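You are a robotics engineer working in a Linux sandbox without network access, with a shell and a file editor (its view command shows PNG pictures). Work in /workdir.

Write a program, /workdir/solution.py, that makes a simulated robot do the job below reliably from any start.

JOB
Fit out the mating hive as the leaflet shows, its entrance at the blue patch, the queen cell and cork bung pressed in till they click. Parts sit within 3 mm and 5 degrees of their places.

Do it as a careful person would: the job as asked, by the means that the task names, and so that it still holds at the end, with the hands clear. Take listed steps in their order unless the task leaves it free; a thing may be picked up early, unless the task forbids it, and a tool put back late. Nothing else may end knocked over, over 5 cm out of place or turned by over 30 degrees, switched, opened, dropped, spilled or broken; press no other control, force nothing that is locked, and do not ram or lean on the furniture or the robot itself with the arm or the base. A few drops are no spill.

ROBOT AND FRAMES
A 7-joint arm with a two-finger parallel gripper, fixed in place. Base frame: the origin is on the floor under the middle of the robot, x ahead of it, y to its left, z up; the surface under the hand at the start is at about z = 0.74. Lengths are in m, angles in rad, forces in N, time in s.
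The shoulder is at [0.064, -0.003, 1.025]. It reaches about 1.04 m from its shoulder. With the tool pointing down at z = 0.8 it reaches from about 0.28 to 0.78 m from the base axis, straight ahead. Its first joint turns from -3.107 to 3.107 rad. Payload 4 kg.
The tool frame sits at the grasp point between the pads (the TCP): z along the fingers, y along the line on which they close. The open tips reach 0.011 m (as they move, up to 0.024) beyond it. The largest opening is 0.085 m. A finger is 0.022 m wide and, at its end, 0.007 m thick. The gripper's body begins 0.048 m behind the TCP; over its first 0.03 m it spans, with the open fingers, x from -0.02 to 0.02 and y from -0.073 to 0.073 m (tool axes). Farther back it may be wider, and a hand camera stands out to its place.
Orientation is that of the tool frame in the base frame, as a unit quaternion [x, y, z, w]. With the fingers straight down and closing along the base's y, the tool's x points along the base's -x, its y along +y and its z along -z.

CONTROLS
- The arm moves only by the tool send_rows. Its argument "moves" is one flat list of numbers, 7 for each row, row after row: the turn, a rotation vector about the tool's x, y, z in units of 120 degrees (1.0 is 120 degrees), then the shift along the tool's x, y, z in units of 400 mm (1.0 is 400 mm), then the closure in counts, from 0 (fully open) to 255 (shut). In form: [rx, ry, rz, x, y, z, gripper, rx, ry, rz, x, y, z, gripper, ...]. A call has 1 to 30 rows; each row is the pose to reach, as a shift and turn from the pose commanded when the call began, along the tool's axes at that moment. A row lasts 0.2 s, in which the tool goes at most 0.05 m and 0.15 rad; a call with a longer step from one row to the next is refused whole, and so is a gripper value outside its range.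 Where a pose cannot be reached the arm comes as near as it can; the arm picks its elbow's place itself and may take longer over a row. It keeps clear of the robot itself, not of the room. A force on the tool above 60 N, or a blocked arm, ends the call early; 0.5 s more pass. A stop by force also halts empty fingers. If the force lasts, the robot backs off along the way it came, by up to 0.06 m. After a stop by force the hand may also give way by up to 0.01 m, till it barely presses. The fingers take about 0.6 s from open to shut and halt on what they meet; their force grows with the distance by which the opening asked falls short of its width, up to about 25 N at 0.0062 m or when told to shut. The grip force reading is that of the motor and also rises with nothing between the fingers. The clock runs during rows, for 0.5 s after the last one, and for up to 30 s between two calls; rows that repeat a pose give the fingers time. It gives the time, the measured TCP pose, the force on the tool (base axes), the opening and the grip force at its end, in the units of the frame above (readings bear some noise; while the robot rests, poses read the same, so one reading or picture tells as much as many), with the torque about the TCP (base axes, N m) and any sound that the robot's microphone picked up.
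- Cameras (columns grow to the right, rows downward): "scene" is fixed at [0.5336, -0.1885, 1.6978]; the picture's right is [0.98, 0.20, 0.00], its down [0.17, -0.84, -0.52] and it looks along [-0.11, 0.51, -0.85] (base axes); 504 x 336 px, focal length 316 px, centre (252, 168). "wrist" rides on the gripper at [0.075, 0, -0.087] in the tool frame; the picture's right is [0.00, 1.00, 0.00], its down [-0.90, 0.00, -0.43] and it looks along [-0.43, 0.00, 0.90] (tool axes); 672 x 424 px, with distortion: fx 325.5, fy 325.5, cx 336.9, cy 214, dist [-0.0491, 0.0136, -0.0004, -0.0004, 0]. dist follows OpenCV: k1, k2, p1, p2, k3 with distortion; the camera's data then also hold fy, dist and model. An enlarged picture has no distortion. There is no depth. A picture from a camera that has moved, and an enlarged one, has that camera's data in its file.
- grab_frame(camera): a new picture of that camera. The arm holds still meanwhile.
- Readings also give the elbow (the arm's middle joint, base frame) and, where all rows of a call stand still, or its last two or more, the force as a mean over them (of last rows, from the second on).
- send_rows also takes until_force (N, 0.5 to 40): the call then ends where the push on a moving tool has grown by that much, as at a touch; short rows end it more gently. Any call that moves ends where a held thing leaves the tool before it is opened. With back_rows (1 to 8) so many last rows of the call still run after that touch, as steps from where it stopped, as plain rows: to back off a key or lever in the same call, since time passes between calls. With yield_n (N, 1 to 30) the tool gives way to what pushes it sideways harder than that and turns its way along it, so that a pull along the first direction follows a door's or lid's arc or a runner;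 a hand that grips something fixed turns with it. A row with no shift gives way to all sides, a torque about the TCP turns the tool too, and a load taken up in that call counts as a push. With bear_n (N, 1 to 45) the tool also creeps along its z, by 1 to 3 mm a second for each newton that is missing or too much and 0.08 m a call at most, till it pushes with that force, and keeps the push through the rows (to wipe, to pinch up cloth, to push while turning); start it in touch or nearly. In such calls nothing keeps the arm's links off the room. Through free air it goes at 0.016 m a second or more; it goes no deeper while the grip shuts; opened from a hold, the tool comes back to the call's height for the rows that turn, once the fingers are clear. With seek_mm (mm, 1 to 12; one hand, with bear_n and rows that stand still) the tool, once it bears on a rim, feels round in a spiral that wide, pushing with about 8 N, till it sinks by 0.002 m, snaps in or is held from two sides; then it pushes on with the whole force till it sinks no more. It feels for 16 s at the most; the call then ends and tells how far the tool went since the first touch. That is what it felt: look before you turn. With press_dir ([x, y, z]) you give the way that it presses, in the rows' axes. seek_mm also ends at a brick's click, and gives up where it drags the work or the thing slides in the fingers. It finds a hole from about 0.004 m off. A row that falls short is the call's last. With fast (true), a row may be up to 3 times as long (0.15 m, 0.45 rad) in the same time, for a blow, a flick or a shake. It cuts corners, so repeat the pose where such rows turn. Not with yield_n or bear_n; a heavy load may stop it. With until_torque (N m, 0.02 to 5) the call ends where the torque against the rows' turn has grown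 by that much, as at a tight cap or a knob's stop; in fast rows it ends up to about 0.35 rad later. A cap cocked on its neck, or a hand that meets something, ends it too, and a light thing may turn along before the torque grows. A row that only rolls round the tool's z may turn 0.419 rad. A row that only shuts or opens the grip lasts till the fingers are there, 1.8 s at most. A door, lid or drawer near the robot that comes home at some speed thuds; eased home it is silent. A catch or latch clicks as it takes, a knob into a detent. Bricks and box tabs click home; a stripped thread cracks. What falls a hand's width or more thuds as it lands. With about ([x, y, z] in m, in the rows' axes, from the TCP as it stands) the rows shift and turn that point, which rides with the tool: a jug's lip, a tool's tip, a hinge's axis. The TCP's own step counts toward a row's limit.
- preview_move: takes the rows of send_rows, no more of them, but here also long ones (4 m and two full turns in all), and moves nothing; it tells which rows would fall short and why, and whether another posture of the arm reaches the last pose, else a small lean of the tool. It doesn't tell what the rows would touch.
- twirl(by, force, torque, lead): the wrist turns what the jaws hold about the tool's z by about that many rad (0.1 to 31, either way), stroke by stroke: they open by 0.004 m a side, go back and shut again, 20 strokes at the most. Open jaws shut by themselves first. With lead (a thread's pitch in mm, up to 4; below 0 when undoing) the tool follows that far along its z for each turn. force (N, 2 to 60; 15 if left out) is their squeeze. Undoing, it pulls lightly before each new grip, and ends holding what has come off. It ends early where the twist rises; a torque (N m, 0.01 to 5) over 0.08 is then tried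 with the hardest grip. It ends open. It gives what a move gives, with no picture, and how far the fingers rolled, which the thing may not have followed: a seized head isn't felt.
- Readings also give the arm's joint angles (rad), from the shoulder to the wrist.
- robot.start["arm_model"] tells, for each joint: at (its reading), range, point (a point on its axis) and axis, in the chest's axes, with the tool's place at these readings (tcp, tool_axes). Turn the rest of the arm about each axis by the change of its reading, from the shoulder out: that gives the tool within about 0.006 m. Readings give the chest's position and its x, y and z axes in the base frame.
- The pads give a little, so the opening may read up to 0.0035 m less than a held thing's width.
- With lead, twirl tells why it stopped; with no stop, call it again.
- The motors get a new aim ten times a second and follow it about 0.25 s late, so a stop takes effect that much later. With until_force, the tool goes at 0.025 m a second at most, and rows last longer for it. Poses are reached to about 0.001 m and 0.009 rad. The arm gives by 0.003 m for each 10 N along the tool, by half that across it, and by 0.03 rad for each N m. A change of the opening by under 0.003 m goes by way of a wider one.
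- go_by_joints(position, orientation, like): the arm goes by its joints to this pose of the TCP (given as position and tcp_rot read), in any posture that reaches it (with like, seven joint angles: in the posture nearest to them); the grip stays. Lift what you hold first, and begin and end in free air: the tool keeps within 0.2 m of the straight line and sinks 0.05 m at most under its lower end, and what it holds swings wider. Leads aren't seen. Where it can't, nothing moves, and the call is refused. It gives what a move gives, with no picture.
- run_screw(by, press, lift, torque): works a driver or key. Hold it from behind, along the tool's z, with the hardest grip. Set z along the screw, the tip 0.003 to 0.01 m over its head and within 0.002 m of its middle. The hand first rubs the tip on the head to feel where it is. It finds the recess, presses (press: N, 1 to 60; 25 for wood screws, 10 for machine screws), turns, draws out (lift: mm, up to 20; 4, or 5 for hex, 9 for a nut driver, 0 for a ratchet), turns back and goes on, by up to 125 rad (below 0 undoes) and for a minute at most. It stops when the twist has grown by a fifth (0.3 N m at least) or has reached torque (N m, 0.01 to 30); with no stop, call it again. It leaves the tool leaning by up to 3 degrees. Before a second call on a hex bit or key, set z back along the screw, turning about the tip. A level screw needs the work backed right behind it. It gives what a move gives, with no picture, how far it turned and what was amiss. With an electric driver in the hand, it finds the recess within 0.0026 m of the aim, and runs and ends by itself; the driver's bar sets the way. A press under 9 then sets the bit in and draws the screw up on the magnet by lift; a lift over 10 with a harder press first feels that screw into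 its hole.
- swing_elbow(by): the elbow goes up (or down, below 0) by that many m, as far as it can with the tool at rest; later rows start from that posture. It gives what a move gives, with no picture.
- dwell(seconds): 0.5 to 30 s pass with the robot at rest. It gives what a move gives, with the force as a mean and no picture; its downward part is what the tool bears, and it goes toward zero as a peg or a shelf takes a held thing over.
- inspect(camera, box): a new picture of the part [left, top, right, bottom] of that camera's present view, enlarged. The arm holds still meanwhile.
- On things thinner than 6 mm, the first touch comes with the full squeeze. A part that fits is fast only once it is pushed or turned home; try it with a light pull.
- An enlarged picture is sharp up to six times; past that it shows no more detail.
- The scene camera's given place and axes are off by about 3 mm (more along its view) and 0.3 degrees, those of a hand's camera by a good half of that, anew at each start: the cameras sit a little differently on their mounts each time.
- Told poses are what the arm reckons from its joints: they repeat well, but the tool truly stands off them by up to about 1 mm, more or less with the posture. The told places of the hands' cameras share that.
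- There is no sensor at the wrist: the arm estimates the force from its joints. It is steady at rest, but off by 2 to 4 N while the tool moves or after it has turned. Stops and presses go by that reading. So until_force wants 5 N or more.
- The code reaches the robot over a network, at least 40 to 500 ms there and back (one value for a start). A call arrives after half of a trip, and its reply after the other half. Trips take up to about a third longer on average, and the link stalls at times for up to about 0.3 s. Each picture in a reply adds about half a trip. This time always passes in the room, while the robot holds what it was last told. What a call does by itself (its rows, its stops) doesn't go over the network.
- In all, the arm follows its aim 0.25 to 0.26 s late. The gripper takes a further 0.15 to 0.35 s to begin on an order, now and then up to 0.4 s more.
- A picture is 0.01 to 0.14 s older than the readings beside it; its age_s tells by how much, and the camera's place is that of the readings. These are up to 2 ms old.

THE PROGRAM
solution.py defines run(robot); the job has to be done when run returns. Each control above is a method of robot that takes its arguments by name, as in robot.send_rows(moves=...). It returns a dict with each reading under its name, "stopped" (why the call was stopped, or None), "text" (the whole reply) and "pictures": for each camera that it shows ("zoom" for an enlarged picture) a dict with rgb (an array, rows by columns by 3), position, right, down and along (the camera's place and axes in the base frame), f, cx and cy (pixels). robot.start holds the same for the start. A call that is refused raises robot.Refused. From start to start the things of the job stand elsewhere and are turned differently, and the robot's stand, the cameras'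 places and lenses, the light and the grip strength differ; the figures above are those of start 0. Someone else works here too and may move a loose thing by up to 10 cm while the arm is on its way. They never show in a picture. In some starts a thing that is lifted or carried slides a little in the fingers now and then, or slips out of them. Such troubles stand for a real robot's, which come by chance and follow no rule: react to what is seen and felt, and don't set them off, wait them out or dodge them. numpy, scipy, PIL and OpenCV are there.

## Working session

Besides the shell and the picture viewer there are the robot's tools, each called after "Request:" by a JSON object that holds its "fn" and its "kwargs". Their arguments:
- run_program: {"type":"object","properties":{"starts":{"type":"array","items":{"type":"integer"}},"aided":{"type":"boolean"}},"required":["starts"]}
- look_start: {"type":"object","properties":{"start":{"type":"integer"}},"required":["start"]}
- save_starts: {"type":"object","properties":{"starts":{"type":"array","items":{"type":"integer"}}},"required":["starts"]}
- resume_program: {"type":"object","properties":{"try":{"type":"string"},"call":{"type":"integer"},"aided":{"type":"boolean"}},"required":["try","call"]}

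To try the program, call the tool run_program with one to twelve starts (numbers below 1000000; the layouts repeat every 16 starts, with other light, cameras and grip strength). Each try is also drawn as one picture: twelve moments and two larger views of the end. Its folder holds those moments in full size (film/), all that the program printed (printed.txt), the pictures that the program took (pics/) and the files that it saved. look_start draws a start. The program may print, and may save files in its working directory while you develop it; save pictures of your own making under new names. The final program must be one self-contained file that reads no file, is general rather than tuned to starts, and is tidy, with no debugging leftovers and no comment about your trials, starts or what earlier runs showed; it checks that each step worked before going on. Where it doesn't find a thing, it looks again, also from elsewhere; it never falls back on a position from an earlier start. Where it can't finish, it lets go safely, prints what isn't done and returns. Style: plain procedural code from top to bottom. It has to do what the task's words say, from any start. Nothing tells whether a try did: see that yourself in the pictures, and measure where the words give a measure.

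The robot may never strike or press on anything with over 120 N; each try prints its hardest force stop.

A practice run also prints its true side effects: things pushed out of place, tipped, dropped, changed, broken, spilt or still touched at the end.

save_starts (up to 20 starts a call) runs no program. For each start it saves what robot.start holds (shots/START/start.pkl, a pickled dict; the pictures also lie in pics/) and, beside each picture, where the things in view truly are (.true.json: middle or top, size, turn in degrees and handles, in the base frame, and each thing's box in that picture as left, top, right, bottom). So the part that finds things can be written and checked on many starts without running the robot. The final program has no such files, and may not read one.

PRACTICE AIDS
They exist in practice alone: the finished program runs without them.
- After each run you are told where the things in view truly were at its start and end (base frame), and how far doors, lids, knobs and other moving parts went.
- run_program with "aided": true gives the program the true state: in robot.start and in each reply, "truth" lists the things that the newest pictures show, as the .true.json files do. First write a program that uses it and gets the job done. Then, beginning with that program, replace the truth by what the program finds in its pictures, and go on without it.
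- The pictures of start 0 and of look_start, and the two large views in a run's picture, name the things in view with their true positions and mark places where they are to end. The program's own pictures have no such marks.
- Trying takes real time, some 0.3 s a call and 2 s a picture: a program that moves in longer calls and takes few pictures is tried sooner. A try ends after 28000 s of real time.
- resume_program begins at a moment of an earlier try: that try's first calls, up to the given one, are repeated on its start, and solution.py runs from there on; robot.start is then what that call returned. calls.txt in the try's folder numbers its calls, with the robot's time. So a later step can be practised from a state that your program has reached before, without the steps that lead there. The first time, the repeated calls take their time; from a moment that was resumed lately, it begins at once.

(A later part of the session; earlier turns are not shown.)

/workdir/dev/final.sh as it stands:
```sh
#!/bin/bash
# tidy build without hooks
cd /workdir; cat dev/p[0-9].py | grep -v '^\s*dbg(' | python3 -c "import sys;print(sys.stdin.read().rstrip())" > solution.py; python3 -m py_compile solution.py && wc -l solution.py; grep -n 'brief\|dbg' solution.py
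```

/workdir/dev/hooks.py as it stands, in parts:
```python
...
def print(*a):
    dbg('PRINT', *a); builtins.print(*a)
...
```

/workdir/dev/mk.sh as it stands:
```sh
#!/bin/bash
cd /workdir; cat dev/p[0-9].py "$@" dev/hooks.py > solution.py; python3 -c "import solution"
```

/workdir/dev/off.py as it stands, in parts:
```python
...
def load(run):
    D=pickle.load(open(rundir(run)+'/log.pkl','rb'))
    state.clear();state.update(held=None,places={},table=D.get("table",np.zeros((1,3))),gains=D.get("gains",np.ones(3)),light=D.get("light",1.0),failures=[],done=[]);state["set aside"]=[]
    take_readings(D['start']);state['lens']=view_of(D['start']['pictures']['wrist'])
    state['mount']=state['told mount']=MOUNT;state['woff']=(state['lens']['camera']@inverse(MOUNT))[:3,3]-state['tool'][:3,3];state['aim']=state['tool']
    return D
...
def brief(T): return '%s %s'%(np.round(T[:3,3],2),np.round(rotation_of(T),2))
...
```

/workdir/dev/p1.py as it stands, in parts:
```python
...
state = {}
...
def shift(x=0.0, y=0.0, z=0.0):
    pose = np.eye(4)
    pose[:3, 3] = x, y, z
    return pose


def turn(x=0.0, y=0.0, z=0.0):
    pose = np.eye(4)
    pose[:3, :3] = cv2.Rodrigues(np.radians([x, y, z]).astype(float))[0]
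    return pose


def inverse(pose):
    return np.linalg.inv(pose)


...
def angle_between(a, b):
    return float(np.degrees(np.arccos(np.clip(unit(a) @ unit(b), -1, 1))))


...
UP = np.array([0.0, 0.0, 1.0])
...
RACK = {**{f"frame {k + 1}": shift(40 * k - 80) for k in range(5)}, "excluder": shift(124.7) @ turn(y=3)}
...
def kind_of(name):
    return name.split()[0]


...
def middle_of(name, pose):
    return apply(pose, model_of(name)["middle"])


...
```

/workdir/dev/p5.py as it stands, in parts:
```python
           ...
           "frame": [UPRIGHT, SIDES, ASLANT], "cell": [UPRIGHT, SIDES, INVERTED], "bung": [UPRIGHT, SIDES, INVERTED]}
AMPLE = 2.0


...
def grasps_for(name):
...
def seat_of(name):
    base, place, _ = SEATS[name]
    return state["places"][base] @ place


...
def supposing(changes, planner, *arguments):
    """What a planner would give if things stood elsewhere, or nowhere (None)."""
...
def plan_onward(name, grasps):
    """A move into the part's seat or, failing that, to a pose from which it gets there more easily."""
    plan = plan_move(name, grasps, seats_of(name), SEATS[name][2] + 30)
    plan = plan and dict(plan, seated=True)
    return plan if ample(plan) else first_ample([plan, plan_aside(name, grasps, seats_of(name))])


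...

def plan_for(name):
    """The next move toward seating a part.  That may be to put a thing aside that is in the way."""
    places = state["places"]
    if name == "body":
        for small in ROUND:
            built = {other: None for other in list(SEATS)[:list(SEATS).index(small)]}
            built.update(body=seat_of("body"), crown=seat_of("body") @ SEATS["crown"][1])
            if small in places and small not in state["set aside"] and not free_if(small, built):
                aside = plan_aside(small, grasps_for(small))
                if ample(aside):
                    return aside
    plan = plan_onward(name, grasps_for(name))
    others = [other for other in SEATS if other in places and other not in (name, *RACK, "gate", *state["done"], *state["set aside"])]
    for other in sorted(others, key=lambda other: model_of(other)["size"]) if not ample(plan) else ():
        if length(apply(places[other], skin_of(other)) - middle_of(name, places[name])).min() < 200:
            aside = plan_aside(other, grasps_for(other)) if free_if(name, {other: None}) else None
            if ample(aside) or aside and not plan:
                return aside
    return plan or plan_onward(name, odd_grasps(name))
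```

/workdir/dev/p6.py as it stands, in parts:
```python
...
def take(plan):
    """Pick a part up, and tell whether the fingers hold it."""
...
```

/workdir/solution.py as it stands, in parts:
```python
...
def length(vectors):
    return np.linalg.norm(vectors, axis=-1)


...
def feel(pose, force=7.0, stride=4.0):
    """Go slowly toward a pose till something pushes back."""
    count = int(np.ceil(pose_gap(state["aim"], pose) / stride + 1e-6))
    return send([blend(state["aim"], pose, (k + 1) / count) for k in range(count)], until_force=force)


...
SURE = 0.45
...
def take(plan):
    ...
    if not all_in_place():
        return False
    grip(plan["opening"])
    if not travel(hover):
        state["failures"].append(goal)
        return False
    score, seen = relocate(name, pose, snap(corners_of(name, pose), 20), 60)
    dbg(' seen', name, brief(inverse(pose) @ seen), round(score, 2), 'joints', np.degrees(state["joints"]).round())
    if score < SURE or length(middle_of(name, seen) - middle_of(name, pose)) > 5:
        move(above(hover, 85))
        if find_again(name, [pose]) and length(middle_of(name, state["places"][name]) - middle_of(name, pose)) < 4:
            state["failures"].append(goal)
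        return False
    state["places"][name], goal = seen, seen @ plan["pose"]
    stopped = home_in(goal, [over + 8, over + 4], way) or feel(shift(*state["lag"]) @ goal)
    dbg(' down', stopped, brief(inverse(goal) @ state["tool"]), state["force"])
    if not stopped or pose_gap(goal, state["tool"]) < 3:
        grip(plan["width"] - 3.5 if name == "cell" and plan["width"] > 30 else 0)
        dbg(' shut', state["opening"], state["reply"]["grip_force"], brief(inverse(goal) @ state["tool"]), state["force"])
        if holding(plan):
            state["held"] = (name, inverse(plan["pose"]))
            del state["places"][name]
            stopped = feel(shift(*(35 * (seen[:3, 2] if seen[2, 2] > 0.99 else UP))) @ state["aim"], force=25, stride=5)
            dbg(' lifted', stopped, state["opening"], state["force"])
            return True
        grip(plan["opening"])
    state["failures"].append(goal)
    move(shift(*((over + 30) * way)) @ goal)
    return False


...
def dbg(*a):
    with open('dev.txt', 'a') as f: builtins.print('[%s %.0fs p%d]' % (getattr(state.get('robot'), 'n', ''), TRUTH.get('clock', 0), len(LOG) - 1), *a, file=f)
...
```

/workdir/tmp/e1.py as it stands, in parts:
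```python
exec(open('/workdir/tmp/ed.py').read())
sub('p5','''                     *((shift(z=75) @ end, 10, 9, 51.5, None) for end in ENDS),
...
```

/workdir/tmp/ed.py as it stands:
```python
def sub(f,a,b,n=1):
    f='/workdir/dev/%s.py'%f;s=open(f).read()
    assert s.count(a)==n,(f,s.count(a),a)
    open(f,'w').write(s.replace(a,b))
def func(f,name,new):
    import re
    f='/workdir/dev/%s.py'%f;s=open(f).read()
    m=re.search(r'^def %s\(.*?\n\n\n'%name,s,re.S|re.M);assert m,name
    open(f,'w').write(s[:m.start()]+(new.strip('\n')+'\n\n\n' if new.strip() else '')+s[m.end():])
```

View /workdir/tmp/a.png

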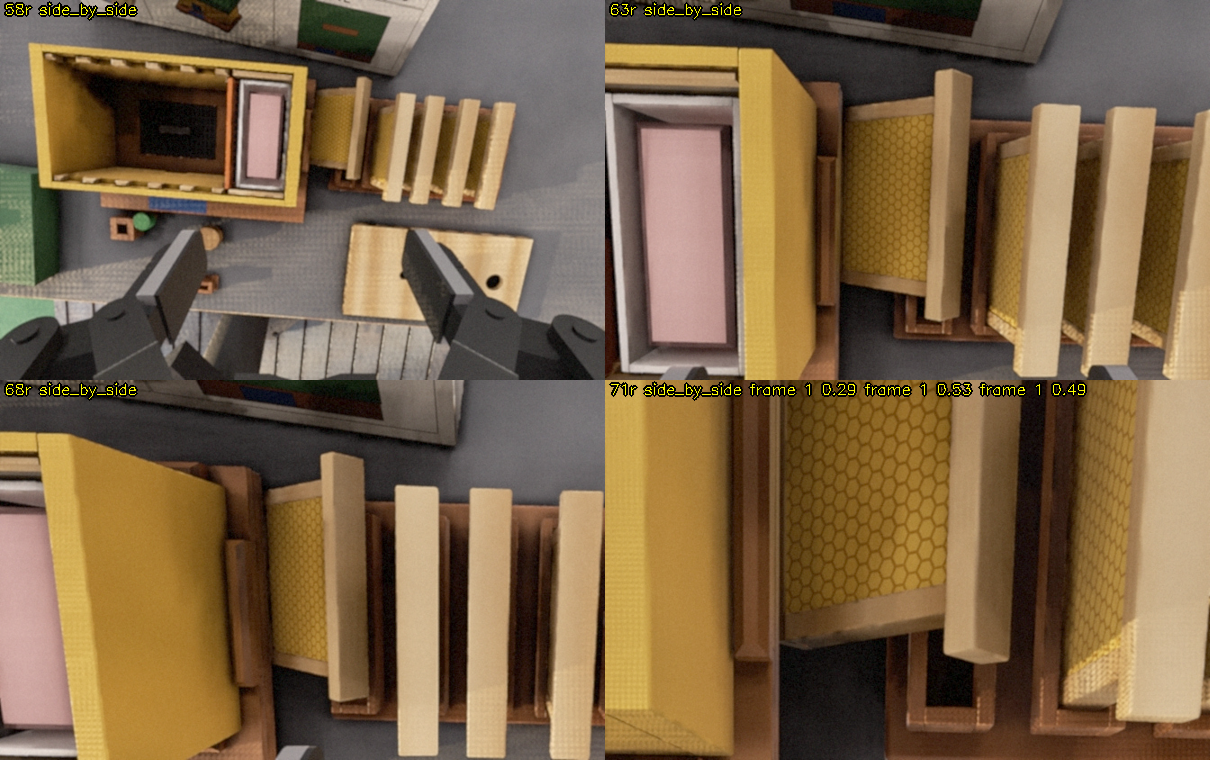

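```bash
cd /workdir; export OMP_NUM_THREADS=1 OPENBLAS_NUM_THREADS=1; sed -n '/^def search/,/^def look_over/p;/^def find_leaflet/,/^def edge_cloud/p' dev/p4.py; cat > tmp/t.py <<'EOF'
exec(open('/workdir/dev/off.py').read())
import re
def pose_of(s):
    a,b=[[float(x) for x in g.split()] for g in re.findall(r'\[([^]]*)\]',s)];return shift(*a)@turn(*b)
for run in sorted(glob.glob('runs/044_*')+glob.glob('runs/04[01]_*')+glob.glob('runs/039_*')+glob.glob('runs/029_*')):
    txt=open(run+'/dev.txt').read();D=None;last=None
    for m in re.finditer(r"\[(\d+) \S+ p(\d+)\] PLAN (frame \d) .*?'cost': np.float64\(([\d.]+)\).*?'source': '([^']*)'",txt):
        if float(m[4])>80 and m[3]!=last:
            D=D or load(run);e=D['log'][int(m[2])];name=last=m[3]
            state['places']=dict(e['places']);state['done']=e['done'];state['places'][name]=pose_of(m[5])
            later=[o for o in RACK if kind_of(o)=='frame' and o>name];h=inverse(state['places']['floor'])@pose_of(m[5])
            t=time.time();out=[]
            for ch in ({},dict.fromkeys(later)):
                p=supposing(ch,plan_onward,name,grasps_for(name))
                out.append(p and (round(p['cost']),round(float(p['room']),1),round(angle_between((p['source']@p['pose'])[:3,2],-UP)),p.get('seated')))
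            print(run[5:],name,round(float(m[4])),middle_of(name,h).round(),h[:3,2].round(2),out,round(time.time()-t))
EOF
python3 tmp/t.py
```

```text
def search(name, rests, views, near, reach):
    """Poses of a thing in the views with their scores, the likeliest first."""
    size, lean = model_of(name)["size"], 2.0 if name == "excluder" else 0.3
    slack, found = 2.5 + size / 100, []
    spread = (slack, slack, 0.5, lean, lean, np.degrees(2 * slack / size))
    rough = [guesses(name, rest, views, near, reach, 5) for rest in rests]
    for likeness, pose in [guess for group in rough for guess in group if guess[0] > 0.6 * group[0][0]]:
        middle = shift(*(middle_of(name, pose) if name == "floor" else pose[:3, 3]))
        trials = [middle @ turn(z=yaw) @ inverse(middle) @ pose for yaw in ((0, 180) if name in ONE_WAY_ROUND else (0,))]
        score, pose = best_first(weigh(name, trial, views, spread) for trial in trials)[0]
        if all(length(middle_of(name, pose) - middle_of(name, place)) > 15 for twin, place in state["places"].items()
               if twin != name and kind_of(twin) == kind_of(name)):
            found.append((likeness * score * (1.0 if on_table(middle_of(name, pose)) > -60 else 0.6), score, pose))
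    return [(score, pose) for _, score, pose in best_first(found)]


def relocate(name, pose, view, reach):
    """Where a view shows a thing that was at a pose and may have been moved since, with a score."""
    lean = 2.0 if name == "excluder" else 0.6
    found = [weigh(name, pose, [view], (1.2, 1.2, 0.7, lean, lean, 1.2))]
    found += [(score - 0.04, place) for score, place in [weigh(name, pose, [view], (3, 3, 1, lean, lean, 3))]]
    score, nearby = best_first(found)[0]
    if score < 0.75 and name not in RACK:
        found += [(score - 0.1, place) for score, place in search(name, [pose], [view], middle_of(name, pose), reach)
                  if length(middle_of(name, place) - middle_of(name, nearby)) > 3]
    return best_first(found)[0]


def best_first(items):
    return sorted(items, key=lambda item: -item[0])


def rests_of(name):
    """The ways in which a thing may rest on the table or in its holder."""
    attitudes = [turn(y=tilt) for tilt in ((0, 90, 180) if name in ROUND else (0,))]
    holder = {"gate": 5, "gatehead": 5, "cell": 3, "combs": 8, "frame": 8, "excluder": 8}.get(kind_of(name))
    rests = [resting(name, attitude, TABLE) for attitude in attitudes if name in ROUND or not holder]
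    return rests + ([shift(z=TABLE + holder)] if holder else [])


def look_over(point, distance, direction=UP):
def find_leaflet(views=()):
    """Find the leaflet behind the hive by its blank margin in the scene picture; views from the hand refine that."""
    view, places = view_of(state["robot"].grab_frame(camera="scene")["pictures"]["scene"]), state["places"]
    rims = [apply(SHEET, rim_of(210 + more, 148.5 + more, 0)) for more in (-9, 12)]
    spots = np.array([(x, y, -FLOOR_HEIGHT) for x in range(-250, 301, 7) for y in range(150, 451, 7)])
    found = []
    for yaw in range(-45, 46, 3):
        inner, outer = (np.log(20 + sample(view["rgb"], project(view, apply(places["floor"], points))[0]))
                        for points in (apply(turn(z=yaw), rim) + spots[:, None] for rim in rims))
        paper = np.median(inner, axis=1, keepdims=True)
        scores = (length(outer - paper).clip(0, 0.4) - length(inner - paper).clip(0, 0.4)).mean(1) / 0.4
        if "leaflet" in places:
            scores += 0.1 * (length(apply(places["floor"], spots) - places["leaflet"][:3, 3]) < 30)
        found += [(scores[k], places["floor"] @ shift(*spots[k]) @ turn(z=yaw)) for k in np.argsort(scores)[-8:]]
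    found = best_first(found)[:8]
    dbg('leaflet', round(float(found[0][0]), 2), brief(inverse(places["floor"]) @ found[0][1]))
    if "leaflet" not in places or length(found[0][1][:3, 3] - places["leaflet"][:3, 3]) >= 30:
        places["leaflet"] = max((fit("leaflet", pose, [view, *views], (10, 10, 0.5, 0.1, 0.1, 2)) for _, pose in found),
                                key=lambda result: result[1])[0]
        dbg('LEAFLET', brief(inverse(places["floor"]) @ places["leaflet"]))


def survey():
    """Look over the whole table and note where everything is."""
    middle = state["places"]["floor"][:3, 3] * (1, 1, 0) + TABLE * UP
    around = shift(*middle) @ turn(z=heading(middle - SHOULDER) - 90)
    views = [snap(corners_of("pads", state["tool"]), 3), snap(corners_of("floor", state["places"]["floor"]))]
    balance_colours(views[1])
    for x, y in ((130, -150), (430, -130), (300, 80), (-220, 150), (-480, 130), (-430, -130), (-130, -150)):
        if look_over(apply(around, (x, y, 0)), 470):
            views.append(snap())
    state["mount"], state["places"]["floor"] = solve_mount(views, state["places"]["floor"])
    dbg('mount', brief(inverse(MOUNT) @ state["mount"]), brief(state["places"]["floor"]))
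    views = [dict(view, camera=view["tool"] @ state["mount"]) for view in views[2:]]
    find_leaflet(views)
    for name in ("body", "roof", "crown", "combs", "tub", "fondant", "gatehead", "grille", "bung", "cell", "block"):
        if name == "bung":
            state["table"] = ConvexHull(np.concatenate(
                [corners_of(thing, pose)[:, :2] for thing, pose in state["places"].items() if thing != "robot"])).equations
        if name == "block" and "cell" in state["places"] and corners_of("cell", state["places"]["cell"])[:, 2].min() > TABLE + 2:
            state["places"][name] = shift(*apply(state["places"]["cell"], -3 * UP)) @ turn(z=heading(state["places"]["floor"][:3, 0]))
            continue
        candidates = search(name, rests_of(name), views, middle, 650)
        if not confirm(name, rests_of(name), candidates[:1 if name == "block" else None]) and name != "block":
            hunt(name, middle, 600)
    if "combs" in state["places"]:
        combs = state["places"].pop("combs")
        combs = max(combs, combs @ turn(z=180),
                    key=lambda pose: weigh("excluder", pose @ RACK["excluder"], views, (2, 2, 0.5, 2, 2, 1))[0])
        for name, place in RACK.items():
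            state["places"][name], state["places"]["rack of " + name] = combs @ place, combs @ shift(*place[:3, 3])
    if "gatehead" in state["places"]:
        state["places"]["stand"] = state["places"]["gate"] = state["places"].pop("gatehead")


# ---------------------------------------------------------------- finding a part that has fallen or been moved

def edge_cloud(name, views):
039_start153 frame 5 307 [ 379. -101.   -0.] [ 0.16 -0.96 -0.22] [None, None] 5
039_start5002 frame 1 175 [-376.   56.  -22.] [0.82 0.57 0.02] [(175, 6.0, 1, None), (175, 6.0, 1, None)] 11
039_start5002 frame 5 181 [186.  10.   6.] [ 1.   -0.03  0.04] [(181, 2.6, 2, None), (181, 2.6, 2, None)] 14
039_start5009 frame 1 282 [157.  41.  11.] [ 0. -0.  1.] [(282, 4.0, 90, None), (282, 4.0, 90, None)] 16
039_start5021 frame 4 308 [289. -86.   2.] [ 0.98 -0.22 -0.02] [None, (180, 3.8, 9, None)] 7
039_start5067 frame 1 176 [-259.   11.  -22.] [0.91 0.41 0.01] [(176, 6.0, 1, None), (176, 6.0, 1, None)] 6
039_start5070 frame 3 185 [220.   1.   7.] [-1.    0.01  0.  ] [(185, 6.0, 34, None), (185, 6.0, 34, None)] 9
039_start5078 frame 5 176 [ 26.  -5. 108.] [-1.    0.    0.04] [(176, 4.0, 14, None), (176, 4.0, 14, None)] 11
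040_start168 frame 5 188 [336. 160. -21.] [0.83 0.56 0.  ] [(188, 6.0, 34, None), (188, 6.0, 34, None)] 7
041_start177 frame 5 174 [525.   5. -21.] [-1.   -0.1   0.01] [(174, 6.0, 15, None), (174, 6.0, 15, None)] 7
044_start191 frame 5 306 [149.  17.  11.] [-0.27 -0.    0.96] [None, None] 21
044_start195 frame 1 261 [ 27.  -0. 105.] [-1.   -0.    0.07] [(261, 1.0, 34, None), (261, 1.0, 34, None)] 21
044_start196 frame 1 220 [173.  19.   1.] [ 0.79 -0.    0.62] [(220, 4.5, 65, None), (64, 6.0, 54, True)] 8
044_start197 frame 2 132 [177.   2.   3.] [-0.75 -0.   -0.66] [None, None] 4
044_start198 frame 2 93 [174.   1.   1.] [0.77 0.   0.64] [(93, 3.7, 61, True), (39, 4.5, 50, True)] 2
044_start199 frame 1 101 [163. -14.  10.] [0. 0. 1.] [(101, 2.3, 48, True), (101, 2.3, 48, True)] 4
044_start199 frame 4 183 [188.  -1.   7.] [ 1.   -0.08  0.01] [(183, 5.0, 15, None), (183, 5.0, 15, None)] 9
```

```bash
cd /workdir; export OMP_NUM_THREADS=1 OPENBLAS_NUM_THREADS=1; cat > tmp/e.py <<'EOF'
exec(open('/workdir/tmp/ed.py').read())
sub('p5','''def plan_for(name):
''','''def cost_of(plan):
    return plan["cost"] if plan else np.inf


def plan_with_twin(name, plan):
    """The frames are all alike, so one that is hemmed in by the others changes roles with one that is easy to take."""
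    places, grasps = state["places"], grasps_for(name)
    twins = [other for other in RACK if other in places and kind_of(other) == kind_of(name) and other > name]
    if twins and cost_of(supposing(dict.fromkeys(twins), plan_onward, name, grasps)) < cost_of(plan) - 50:
        for twin in twins:
            roles = {name: places[twin], twin: places[name]}
            easier = supposing(roles, plan_onward, name, grasps)
            if cost_of(easier) < EASY:
                places.update(roles)
                return easier
    return plan


def plan_for(name):
''')
sub('p5','''    plan = plan_onward(name, grasps_for(name))
    others =''','''    plan = plan_onward(name, grasps_for(name))
    if cost_of(plan) > EASY:
        plan = plan_with_twin(name, plan)
    others =''')
sub('p5','''AMPLE = 2.0
''','''AMPLE = 2.0  # room for the fingers
EASY = 80  # cost of a plan
''')
EOF
python3 tmp/e.py; cat > tmp/t2.py <<'EOF'
exec(open('/workdir/dev/off.py').read())
D=load('044_start196');e=D['log'][71]
state['places']=P=dict(e['places']);state['done']=list(e['done']);P['frame 1']=shift(590.2,362.6,746.7)@turn(60.1,-25.04,123.7)
for k in range(1,6):
    n='frame %d'%k;t=time.time();p=plan_for(n)
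    print(n,round(p['cost']),p.get('seated'),brief(inverse(P['floor'])@p['source']),round(time.time()-t))
    P[n]=seat_of(n);state['done'].append(n)
EOF
python3 tmp/t2.py; for s in 197:663:885 199:586:882 195:428:575; do IFS=: read a b c <<< $s; echo == $a; awk -F'[][ ]' "\$2>=$b && \$2<=$c" runs/044_start$a/dev.txt | grep -v "steady\|>>\| base \|wide\|elbow\|lifted\|shut\|FIND\|sighted" | sed "s/np.float64//g; s/'//g" | cut -c1-170; done
```

```text
frame 1 26 True [235.02  -0.34 -22.17] [-0.09  0.08 -0.04] 8
frame 2 14 True [275.02  -0.36 -22.22] [-0.09  0.08 -0.04] 2
frame 3 91 True [141.65  19.49 -23.43] [ 0.15 51.87 -0.02] 1
frame 4 14 True [315.02  -0.39 -22.28] [-0.09  0.08 -0.04] 0
frame 5 15 True [355.02  -0.42 -22.33] [-0.09  0.08 -0.04] 0
== 197
[663 1161s p122] LOST frame 2 [505.  -78.3 888.2] [ -0.18   0.   -90.11] hive [108.6  -0.2 118.1] [-0.06 -0.13 -0.11] from [-126.2    0.7  140.4] [-0.1  -0.23 -0.18]
[709 1230s p136]   closely frame 2 9 [((0.52), [ 507.5 -176.6  799.3] [-98.33  98.56  44.86]), ((0.35), [ 507.3 -114.3  746.9] [ 39.14  39.25 -83.68]), ((0.3), [ 507.2 -1
[709 1230s p136] PLAN frame 2 {pose: [ 0.  50.  -8.7] [ 35.18  35.18 -84.92], width: (12.000000000000005), cost: (131.72583794604017), name: frame 2, source: [ 507.5 -176
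[717 1270s p138]  seen frame 2 [-0.5 -0.   1.2] [ 0.2   0.46 -0.27] 0.68 joints [-54.  54.  17. 116. -77.  78. 114.]
[720 1275s p138]  down None [-0.7 -0.8  0.1] [-0.16 -0.16 -0.01] [ 0.1 -0.1 -0.7]
[727 1292s p139]  in hand frame 2 [0.7 0.  3. ] [0.07 0.11 0.29] 0.71 5
[729 1296s p139]  set down [-0.9  2.3  0. ] [0.28 0.4  0.12] [ 0.5 -1.   1.8]
[778 1368s p153]   closely frame 2 9 [((0.61), [605.2 404.3 745.7] [-112.36   21.49  118.37]), ((0.38), [531.1 433.4 752.9] [ 18.15  96.09 -16.11]), ((0.26), [535.2 422.3
[778 1368s p153] PLAN frame 2 {pose: [-16.7  62.5  75. ] [69.28 69.28 69.28], width: 10, cost: (181.91633313358312), name: frame 2, source: [605.2 404.3 745.7] [-112.36  
[787 1405s p155]  seen frame 2 [ 0.  -0.5 -0.8] [ 0.07 -0.02  0.2 ] 0.49 joints [  45.   53.   15.   71.  -17.   60. -139.]
[790 1409s p155]  down None [ 0.3 -0.3  0.2] [-0.02 -0.06 -0.09] [ 0.1 -0.2  0.7]
[797 1425s p156]  in hand frame 2 [ 0.1 -0.6  0.4] [-0.34  0.46 -0.14] 0.55 33
[799 1430s p156]  set down [ 0.4 -0.3  0.2] [-0.42 -0.24 -0.36] [-1.5 -0.8  3.1]
[848 1499s p170]   closely frame 2 9 [((0.66), [471.7 449.2 739.8] [  0.03   0.25 159.87]), ((0.42), [475.8 459.7 739.8] [ -0.32   0.24 159.89]), ((0.27), [471.8 449.4 82
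[848 1499s p170] PLAN frame 2 {pose: [-0.   0.  97.4] [127.28 127.28   0.  ], width: 18, cost: (12.85839073538569), name: frame 2, source: [471.7 449.2 739.8] [ -0.18   0
[856 1520s p172]  seen frame 2 [0.1 0.2 0.1] [-0.07  0.03  0.02] 0.88 joints [ 41.  51. -14.  63.  12.  67.  15.]
[859 1524s p172]  down None [0.2 0.2 0.3] [-0.02 -0.17  0.1 ] [-1.9 -0.8 -0.7]
[865 1535s p173]  in hand frame 2 [-0.3  0.4  0.5] [0.2  0.08 0.03] 0.83 5
[872 1545s p173]  inserted True 0 [-0.  -0.  -0.4] [ 0.14 -0.04 -0.01] [-0.5  0.2  0.4] False
[874 1546s p174]  in hand frame 2 [-0.  0. -0.] [ 0.26 -0.02  0.  ] 0.94 5
[885 1559s p176] SEATED frame 2 [0.7 0.3 0.8] [ 0.01 -0.61  0.08] [0.66] (0.9523809523809523, (1.0))
[885 1559s p176] RESULT frame 2 dropped True
== 199
[586 1024s p97] LOST frame 4 [465.1 389.9 887.9] [ -0.08   0.08 -45.08] hive [ 84.2  -0.7 117.7] [ 0.01  0.01 -0.03] from [-231.3    0.9  140.2] [-0.1   0.03 -0.04]
[632 1102s p111]   closely frame 4 9 [((0.47), [512.1 346.8 776.2] [ 38.47  83.28 -39.14]), ((0.34), [563.8 286.  779.5] [-40.15 -86.34 -37.92]), ((0.37), [510.2 322.3 74
[632 1102s p111] PLAN frame 4 {pose: [-18.8 -68.5  75. ] [-75.73  58.11 -58.11], width: 10, cost: (182.58765043401283), name: frame 4, source: [512.1 346.8 776.2] [ 38.47
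[640 1138s p113]  seen frame 4 [-0.4  0.3 -0.1] [-0.95 -0.22  0.43] 0.38 joints [  38.   35.   16.  108.  -28.   26. -142.]
[680 1211s p125]   closely frame 4 7 [((0.46), [512.8 348.2 778. ] [ 39.99  84.53 -37.44]), ((0.34), [564.8 287.3 780.8] [-41.58 -91.71 -37.35]), ((0.26), [568.5 295.1 79
[680 1211s p125] PLAN frame 4 {pose: [ 16.7 -62.5  75. ] [-69.28 -69.28  69.28], width: 10, cost: (188.53986848213236), name: frame 4, source: [512.8 348.2 778. ] [ 98.97
[688 1253s p127]  seen frame 4 [-0.3  2.   0.7] [ 1.31  0.17 -0.24] 0.38 joints [  39.   56.   20.   59.  -20.   67. -159.]
[728 1324s p139]   closely frame 4 7 [((0.46), [512.8 348.  776.8] [ 98.23 -46.53  98.29]), ((0.35), [565.  287.1 779.9] [-41.13 -90.55 -37.73]), ((0.26), [562.3 303.9 79
[728 1324s p139] PLAN frame 4 {pose: [-16.7  62.5  75. ] [69.28 69.28 69.28], width: 10, cost: (188.90408187472656), name: frame 4, source: [512.8 348.  776.8] [ 39.7   8
[736 1368s p141]  seen frame 4 [-0.4 -0.6  0.8] [ 0.42 -0.51 -0.84] 0.38 joints [ 25.  57. -13.  58.  11.  66.   3.]
[782 1442s p155]   closely frame 4 9 [((0.47), [512.4 346.4 776.1] [ 38.54  83.26 -38.96]), ((0.36), [564.2 285.3 779.9] [-41.71 -90.4  -37.  ]), ((0.31), [520.5 352.8 77
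[782 1442s p155] PLAN frame 4 {pose: [18.8 68.5 75. ] [ 75.73 -58.11 -58.11], width: 10, cost: (185.86739166754396), name: frame 4, source: [512.4 346.4 776.1] [ 97.15 -4
[790 1480s p157]  seen frame 4 [-1.7 -0.4  0.1] [ 0.    0.52 -0.19] 0.49 joints [ 20.  35. -10. 107.   7.  24.   7.]
[793 1484s p157]  down None [ 0.5 -0.3 -0.5] [ 0.01 -0.15  0.01] [0.4 2.  0.4]
[799 1498s p158]  in hand frame 4 [-1.6  0.3  0.4] [-0.21  0.15 -0.34] 0.62 33
[801 1504s p158]  set down [-0.7  0.1 -0.8] [-0.21  0.28 -0.02] [-1.1  0.6  1.2]
[847 1582s p171]   closely frame 4 8 [((0.64), [332.8 234.  740.1] [  0.09   0.2  -59.16]), ((0.42), [342.8 240.  740.2] [  0.32  -0.02 120.86]), ((0.34), [318.6 255.3 74
[847 1582s p171] PLAN frame 4 {pose: [-0.   0.  92.4] [127.28 127.28   0.  ], width: 18, cost: (3.5362272174530616), name: frame 4, source: [332.8 234.  740.1] [  0.09   
[856 1611s p173]  seen frame 4 [-0.1  0.4  0.2] [-0.35  0.03 -0.02] 0.78 joints [ 51.  23.  14. 119.  -9.  39.  -0.]
[859 1615s p173]  down None [0.2 0.  0.3] [-0.09 -0.18 -0.14] [ 0.4 -0.2 -0.6]
[865 1626s p174]  in hand frame 4 [-0.   1.5  0.9] [ 0.65 -0.13 -0.22] 0.74 5
[871 1635s p174]  inserted False 4 [-0.3  0.1 -4.6] [0.04 0.31 0.21] [0.3 0.1 1.3] False
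[882 1649s p176] SEATED frame 4 [ 0.8 -0.5  0.9] [-0.53 -0.59  0.21] [0.53] (0.7468671679197995, (1.0))
[882 1649s p176] RESULT frame 4 dropped True
== 195
[428 721s p75] LOST frame 1 [453.1 472.9 887.3] [ -0.17  -0.17 -44.97] hive [ 15.1  -0.3 118. ] [ 0.07 -0.19  0.15] from [-179.1    0.5  139.7] [-0.05 -0.16  0.08]
[473 786s p89]   closely frame 1 9 [((0.53), [490.  436.4 871.4] [-33.53 -80.92 -35.91]), ((0.37), [496.9 429.4 873.1] [-34.6  -83.09 -35.33]), ((0.37), [432.7 493.2 877.
[473 786s p89] PLAN frame 1 {pose: [ 18.7 -74.3  75. ] [-82.11 -43.66  43.66], width: 10, cost: (260.5471545347664), name: frame 1, source: [490.  436.4 871.4] [-33.53 -8
[481 824s p91]  seen frame 1 [-0.3  0.2 -0.6] [-0.03  0.44 -0.41] 0.57 joints [ 53.  22.  -1. 116.   9.   9. -18.]
[484 829s p91]  down None [-0.4  0.1 -0.1] [ 0.02 -0.29 -0.19] [-0.7  0.8  0.2]
[490 842s p92]  in hand frame 1 [0.8 0.4 0.2] [ 0.15 -0.31 -0.13] 0.62 33
[492 849s p92]  set down [-0.8  0.3 -0.9] [ 0.24  0.12 -0.28] [0.3 0.6 0.8]
[541 923s p106]   closely frame 1 9 [((0.71), [436.8 215.7 740. ] [ -0.5    0.32 140.08]), ((0.41), [448.7 230.  739.9] [ -0.48   0.29 140.13]), ((0.29), [436.5 216.5 826
[541 923s p106] PLAN frame 1 {pose: [-0.   0.  97.4] [127.28 127.28   0.  ], width: 18, cost: (25.03193146621935), name: frame 1, source: [436.8 215.7 740. ] [ -0.25  -0.
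[549 949s p108]  seen frame 1 [0.1 0.1 0. ] [-0.04  0.03 -0.02] 0.8 joints [ 32.  30.   3. 105.  -1.  45.  21.]
[552 953s p108]  down None [0.  0.1 0.4] [-0.   -0.05  0.16] [0.4 0.5 0.8]
[558 965s p109]  in hand frame 1 [-0.   0.5  0.7] [0.25 0.   0.06] 0.85 5
[564 972s p109]  inserted False 6 [ 0.3 -0.3 -5.8] [-0.01  0.16  0.11] [ 0.1  0.1 -0.4] False
[575 984s p111] SEATED frame 1 [0.5 0.1 0.9] [-0.11 -0.27 -0.11] [0.61] (0.965, (1.0))
[575 984s p111] RESULT frame 1 dropped True
```

```bash
cd /workdir; export OMP_NUM_THREADS=1 OPENBLAS_NUM_THREADS=1; cat > tmp/e.py <<'EOF'
exec(open('/workdir/tmp/ed.py').read())
sub('p5','cost_of(plan) - 50','cost_of(plan) - 20')
sub('p6','''    if score < SURE or length(middle_of(name, seen)''','''    if score < (0.75 * SURE if state["failures"] else SURE) or length(middle_of(name, seen)''')
sub('p6','''            stopped = feel(shift(*(35 *''','''            feel(shift(*(35 *''')
sub('p6',"""dbg(' lifted', stopped, """,'''dbg(' lifted', state["reply"]["stopped"], ''')
EOF
python3 tmp/e.py; dev/final.sh; cat > tmp/lint.py <<'EOF'
import ast,collections,builtins
src=open('/workdir/solution.py').read();T=ast.parse(src)
loads=collections.Counter(n.id for n in ast.walk(T) if isinstance(n,ast.Name) and isinstance(n.ctx,ast.Load))
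top=set()
for n in T.body:
    if isinstance(n,ast.FunctionDef): names=[n.name]
    elif isinstance(n,ast.Assign): names=[x.id for t in n.targets for x in ast.walk(t) if isinstance(x,ast.Name) and isinstance(x.ctx,ast.Store)]
    elif isinstance(n,(ast.Import,ast.ImportFrom)): names=[a.asname or a.name for a in n.names]
    else: names=[]
    for x in names:
        if x in top: print('twice',x)
        top.add(x)
        if not loads[x] and x!='run': print('unused',x)
for f in [n for n in T.body if isinstance(n,ast.FunctionDef)]:
    st={n.id for n in ast.walk(f) if isinstance(n,ast.Name) and isinstance(n.ctx,ast.Store)}|{a.arg for a in ast.walk(f) if isinstance(a,ast.arg)}|{n.name for n in ast.walk(f) if isinstance(n,ast.FunctionDef) and n is not f}
    ld={n.id for n in ast.walk(f) if isinstance(n,ast.Name) and isinstance(n.ctx,ast.Load)}
    if st-ld-{'_'}: print(f.name,'unused local',st-ld-{'_'})
    if ld-st-top-set(dir(builtins)): print(f.name,'undefined',ld-st-top-set(dir(builtins)))
    if st&top: print(f.name,'shadows',st&top)
print('longest',sorted(len(l) for l in src.splitlines())[-8:])
EOF
python3 tmp/lint.py; sed -n 1,40p solution.py
```

```text
1955 solution.py
fit shadows {'move'}
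solve_mount shadows {'sightings'}
plan_of shadows {'order'}
longest [129, 129, 129, 130, 130, 133, 134, 134]
"""Fit out the mating hive as its leaflet shows.

Every part has a small model (solids and edges).  The models are searched for
and fitted in the hand camera's pictures: on the table before a part is picked
up, in the fingers before it is put in, and in the hive afterwards.

Lengths are in mm and angles in degrees.  A pose is a 4 x 4 matrix.  A part's
own frame lies in the middle of its foot.  The hive's frame lies on the floor
board under the middle of the body, x toward the feeder, -y toward the entrance.
"""
import cv2
import numpy as np
from scipy.ndimage import gaussian_filter1d
from scipy.optimize import least_squares
from scipy.spatial import ConvexHull, KDTree
from scipy.spatial.transform import Rotation

# What is known about the robot and the things while the program runs.
state = {}


# ---------------------------------------------------------------- poses

def shift(x=0.0, y=0.0, z=0.0):
    pose = np.eye(4)
    pose[:3, 3] = x, y, z
    return pose


def turn(x=0.0, y=0.0, z=0.0):
    pose = np.eye(4)
    pose[:3, :3] = cv2.Rodrigues(np.radians([x, y, z]).astype(float))[0]
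    return pose


def inverse(pose):
    return np.linalg.inv(pose)


def apply(pose, points):
```

```bash
cd /workdir; dev/mk.sh; mkdir -p bak/c045; cp dev/p[0-9].py bak/c045/
```

```text
(no output)
```

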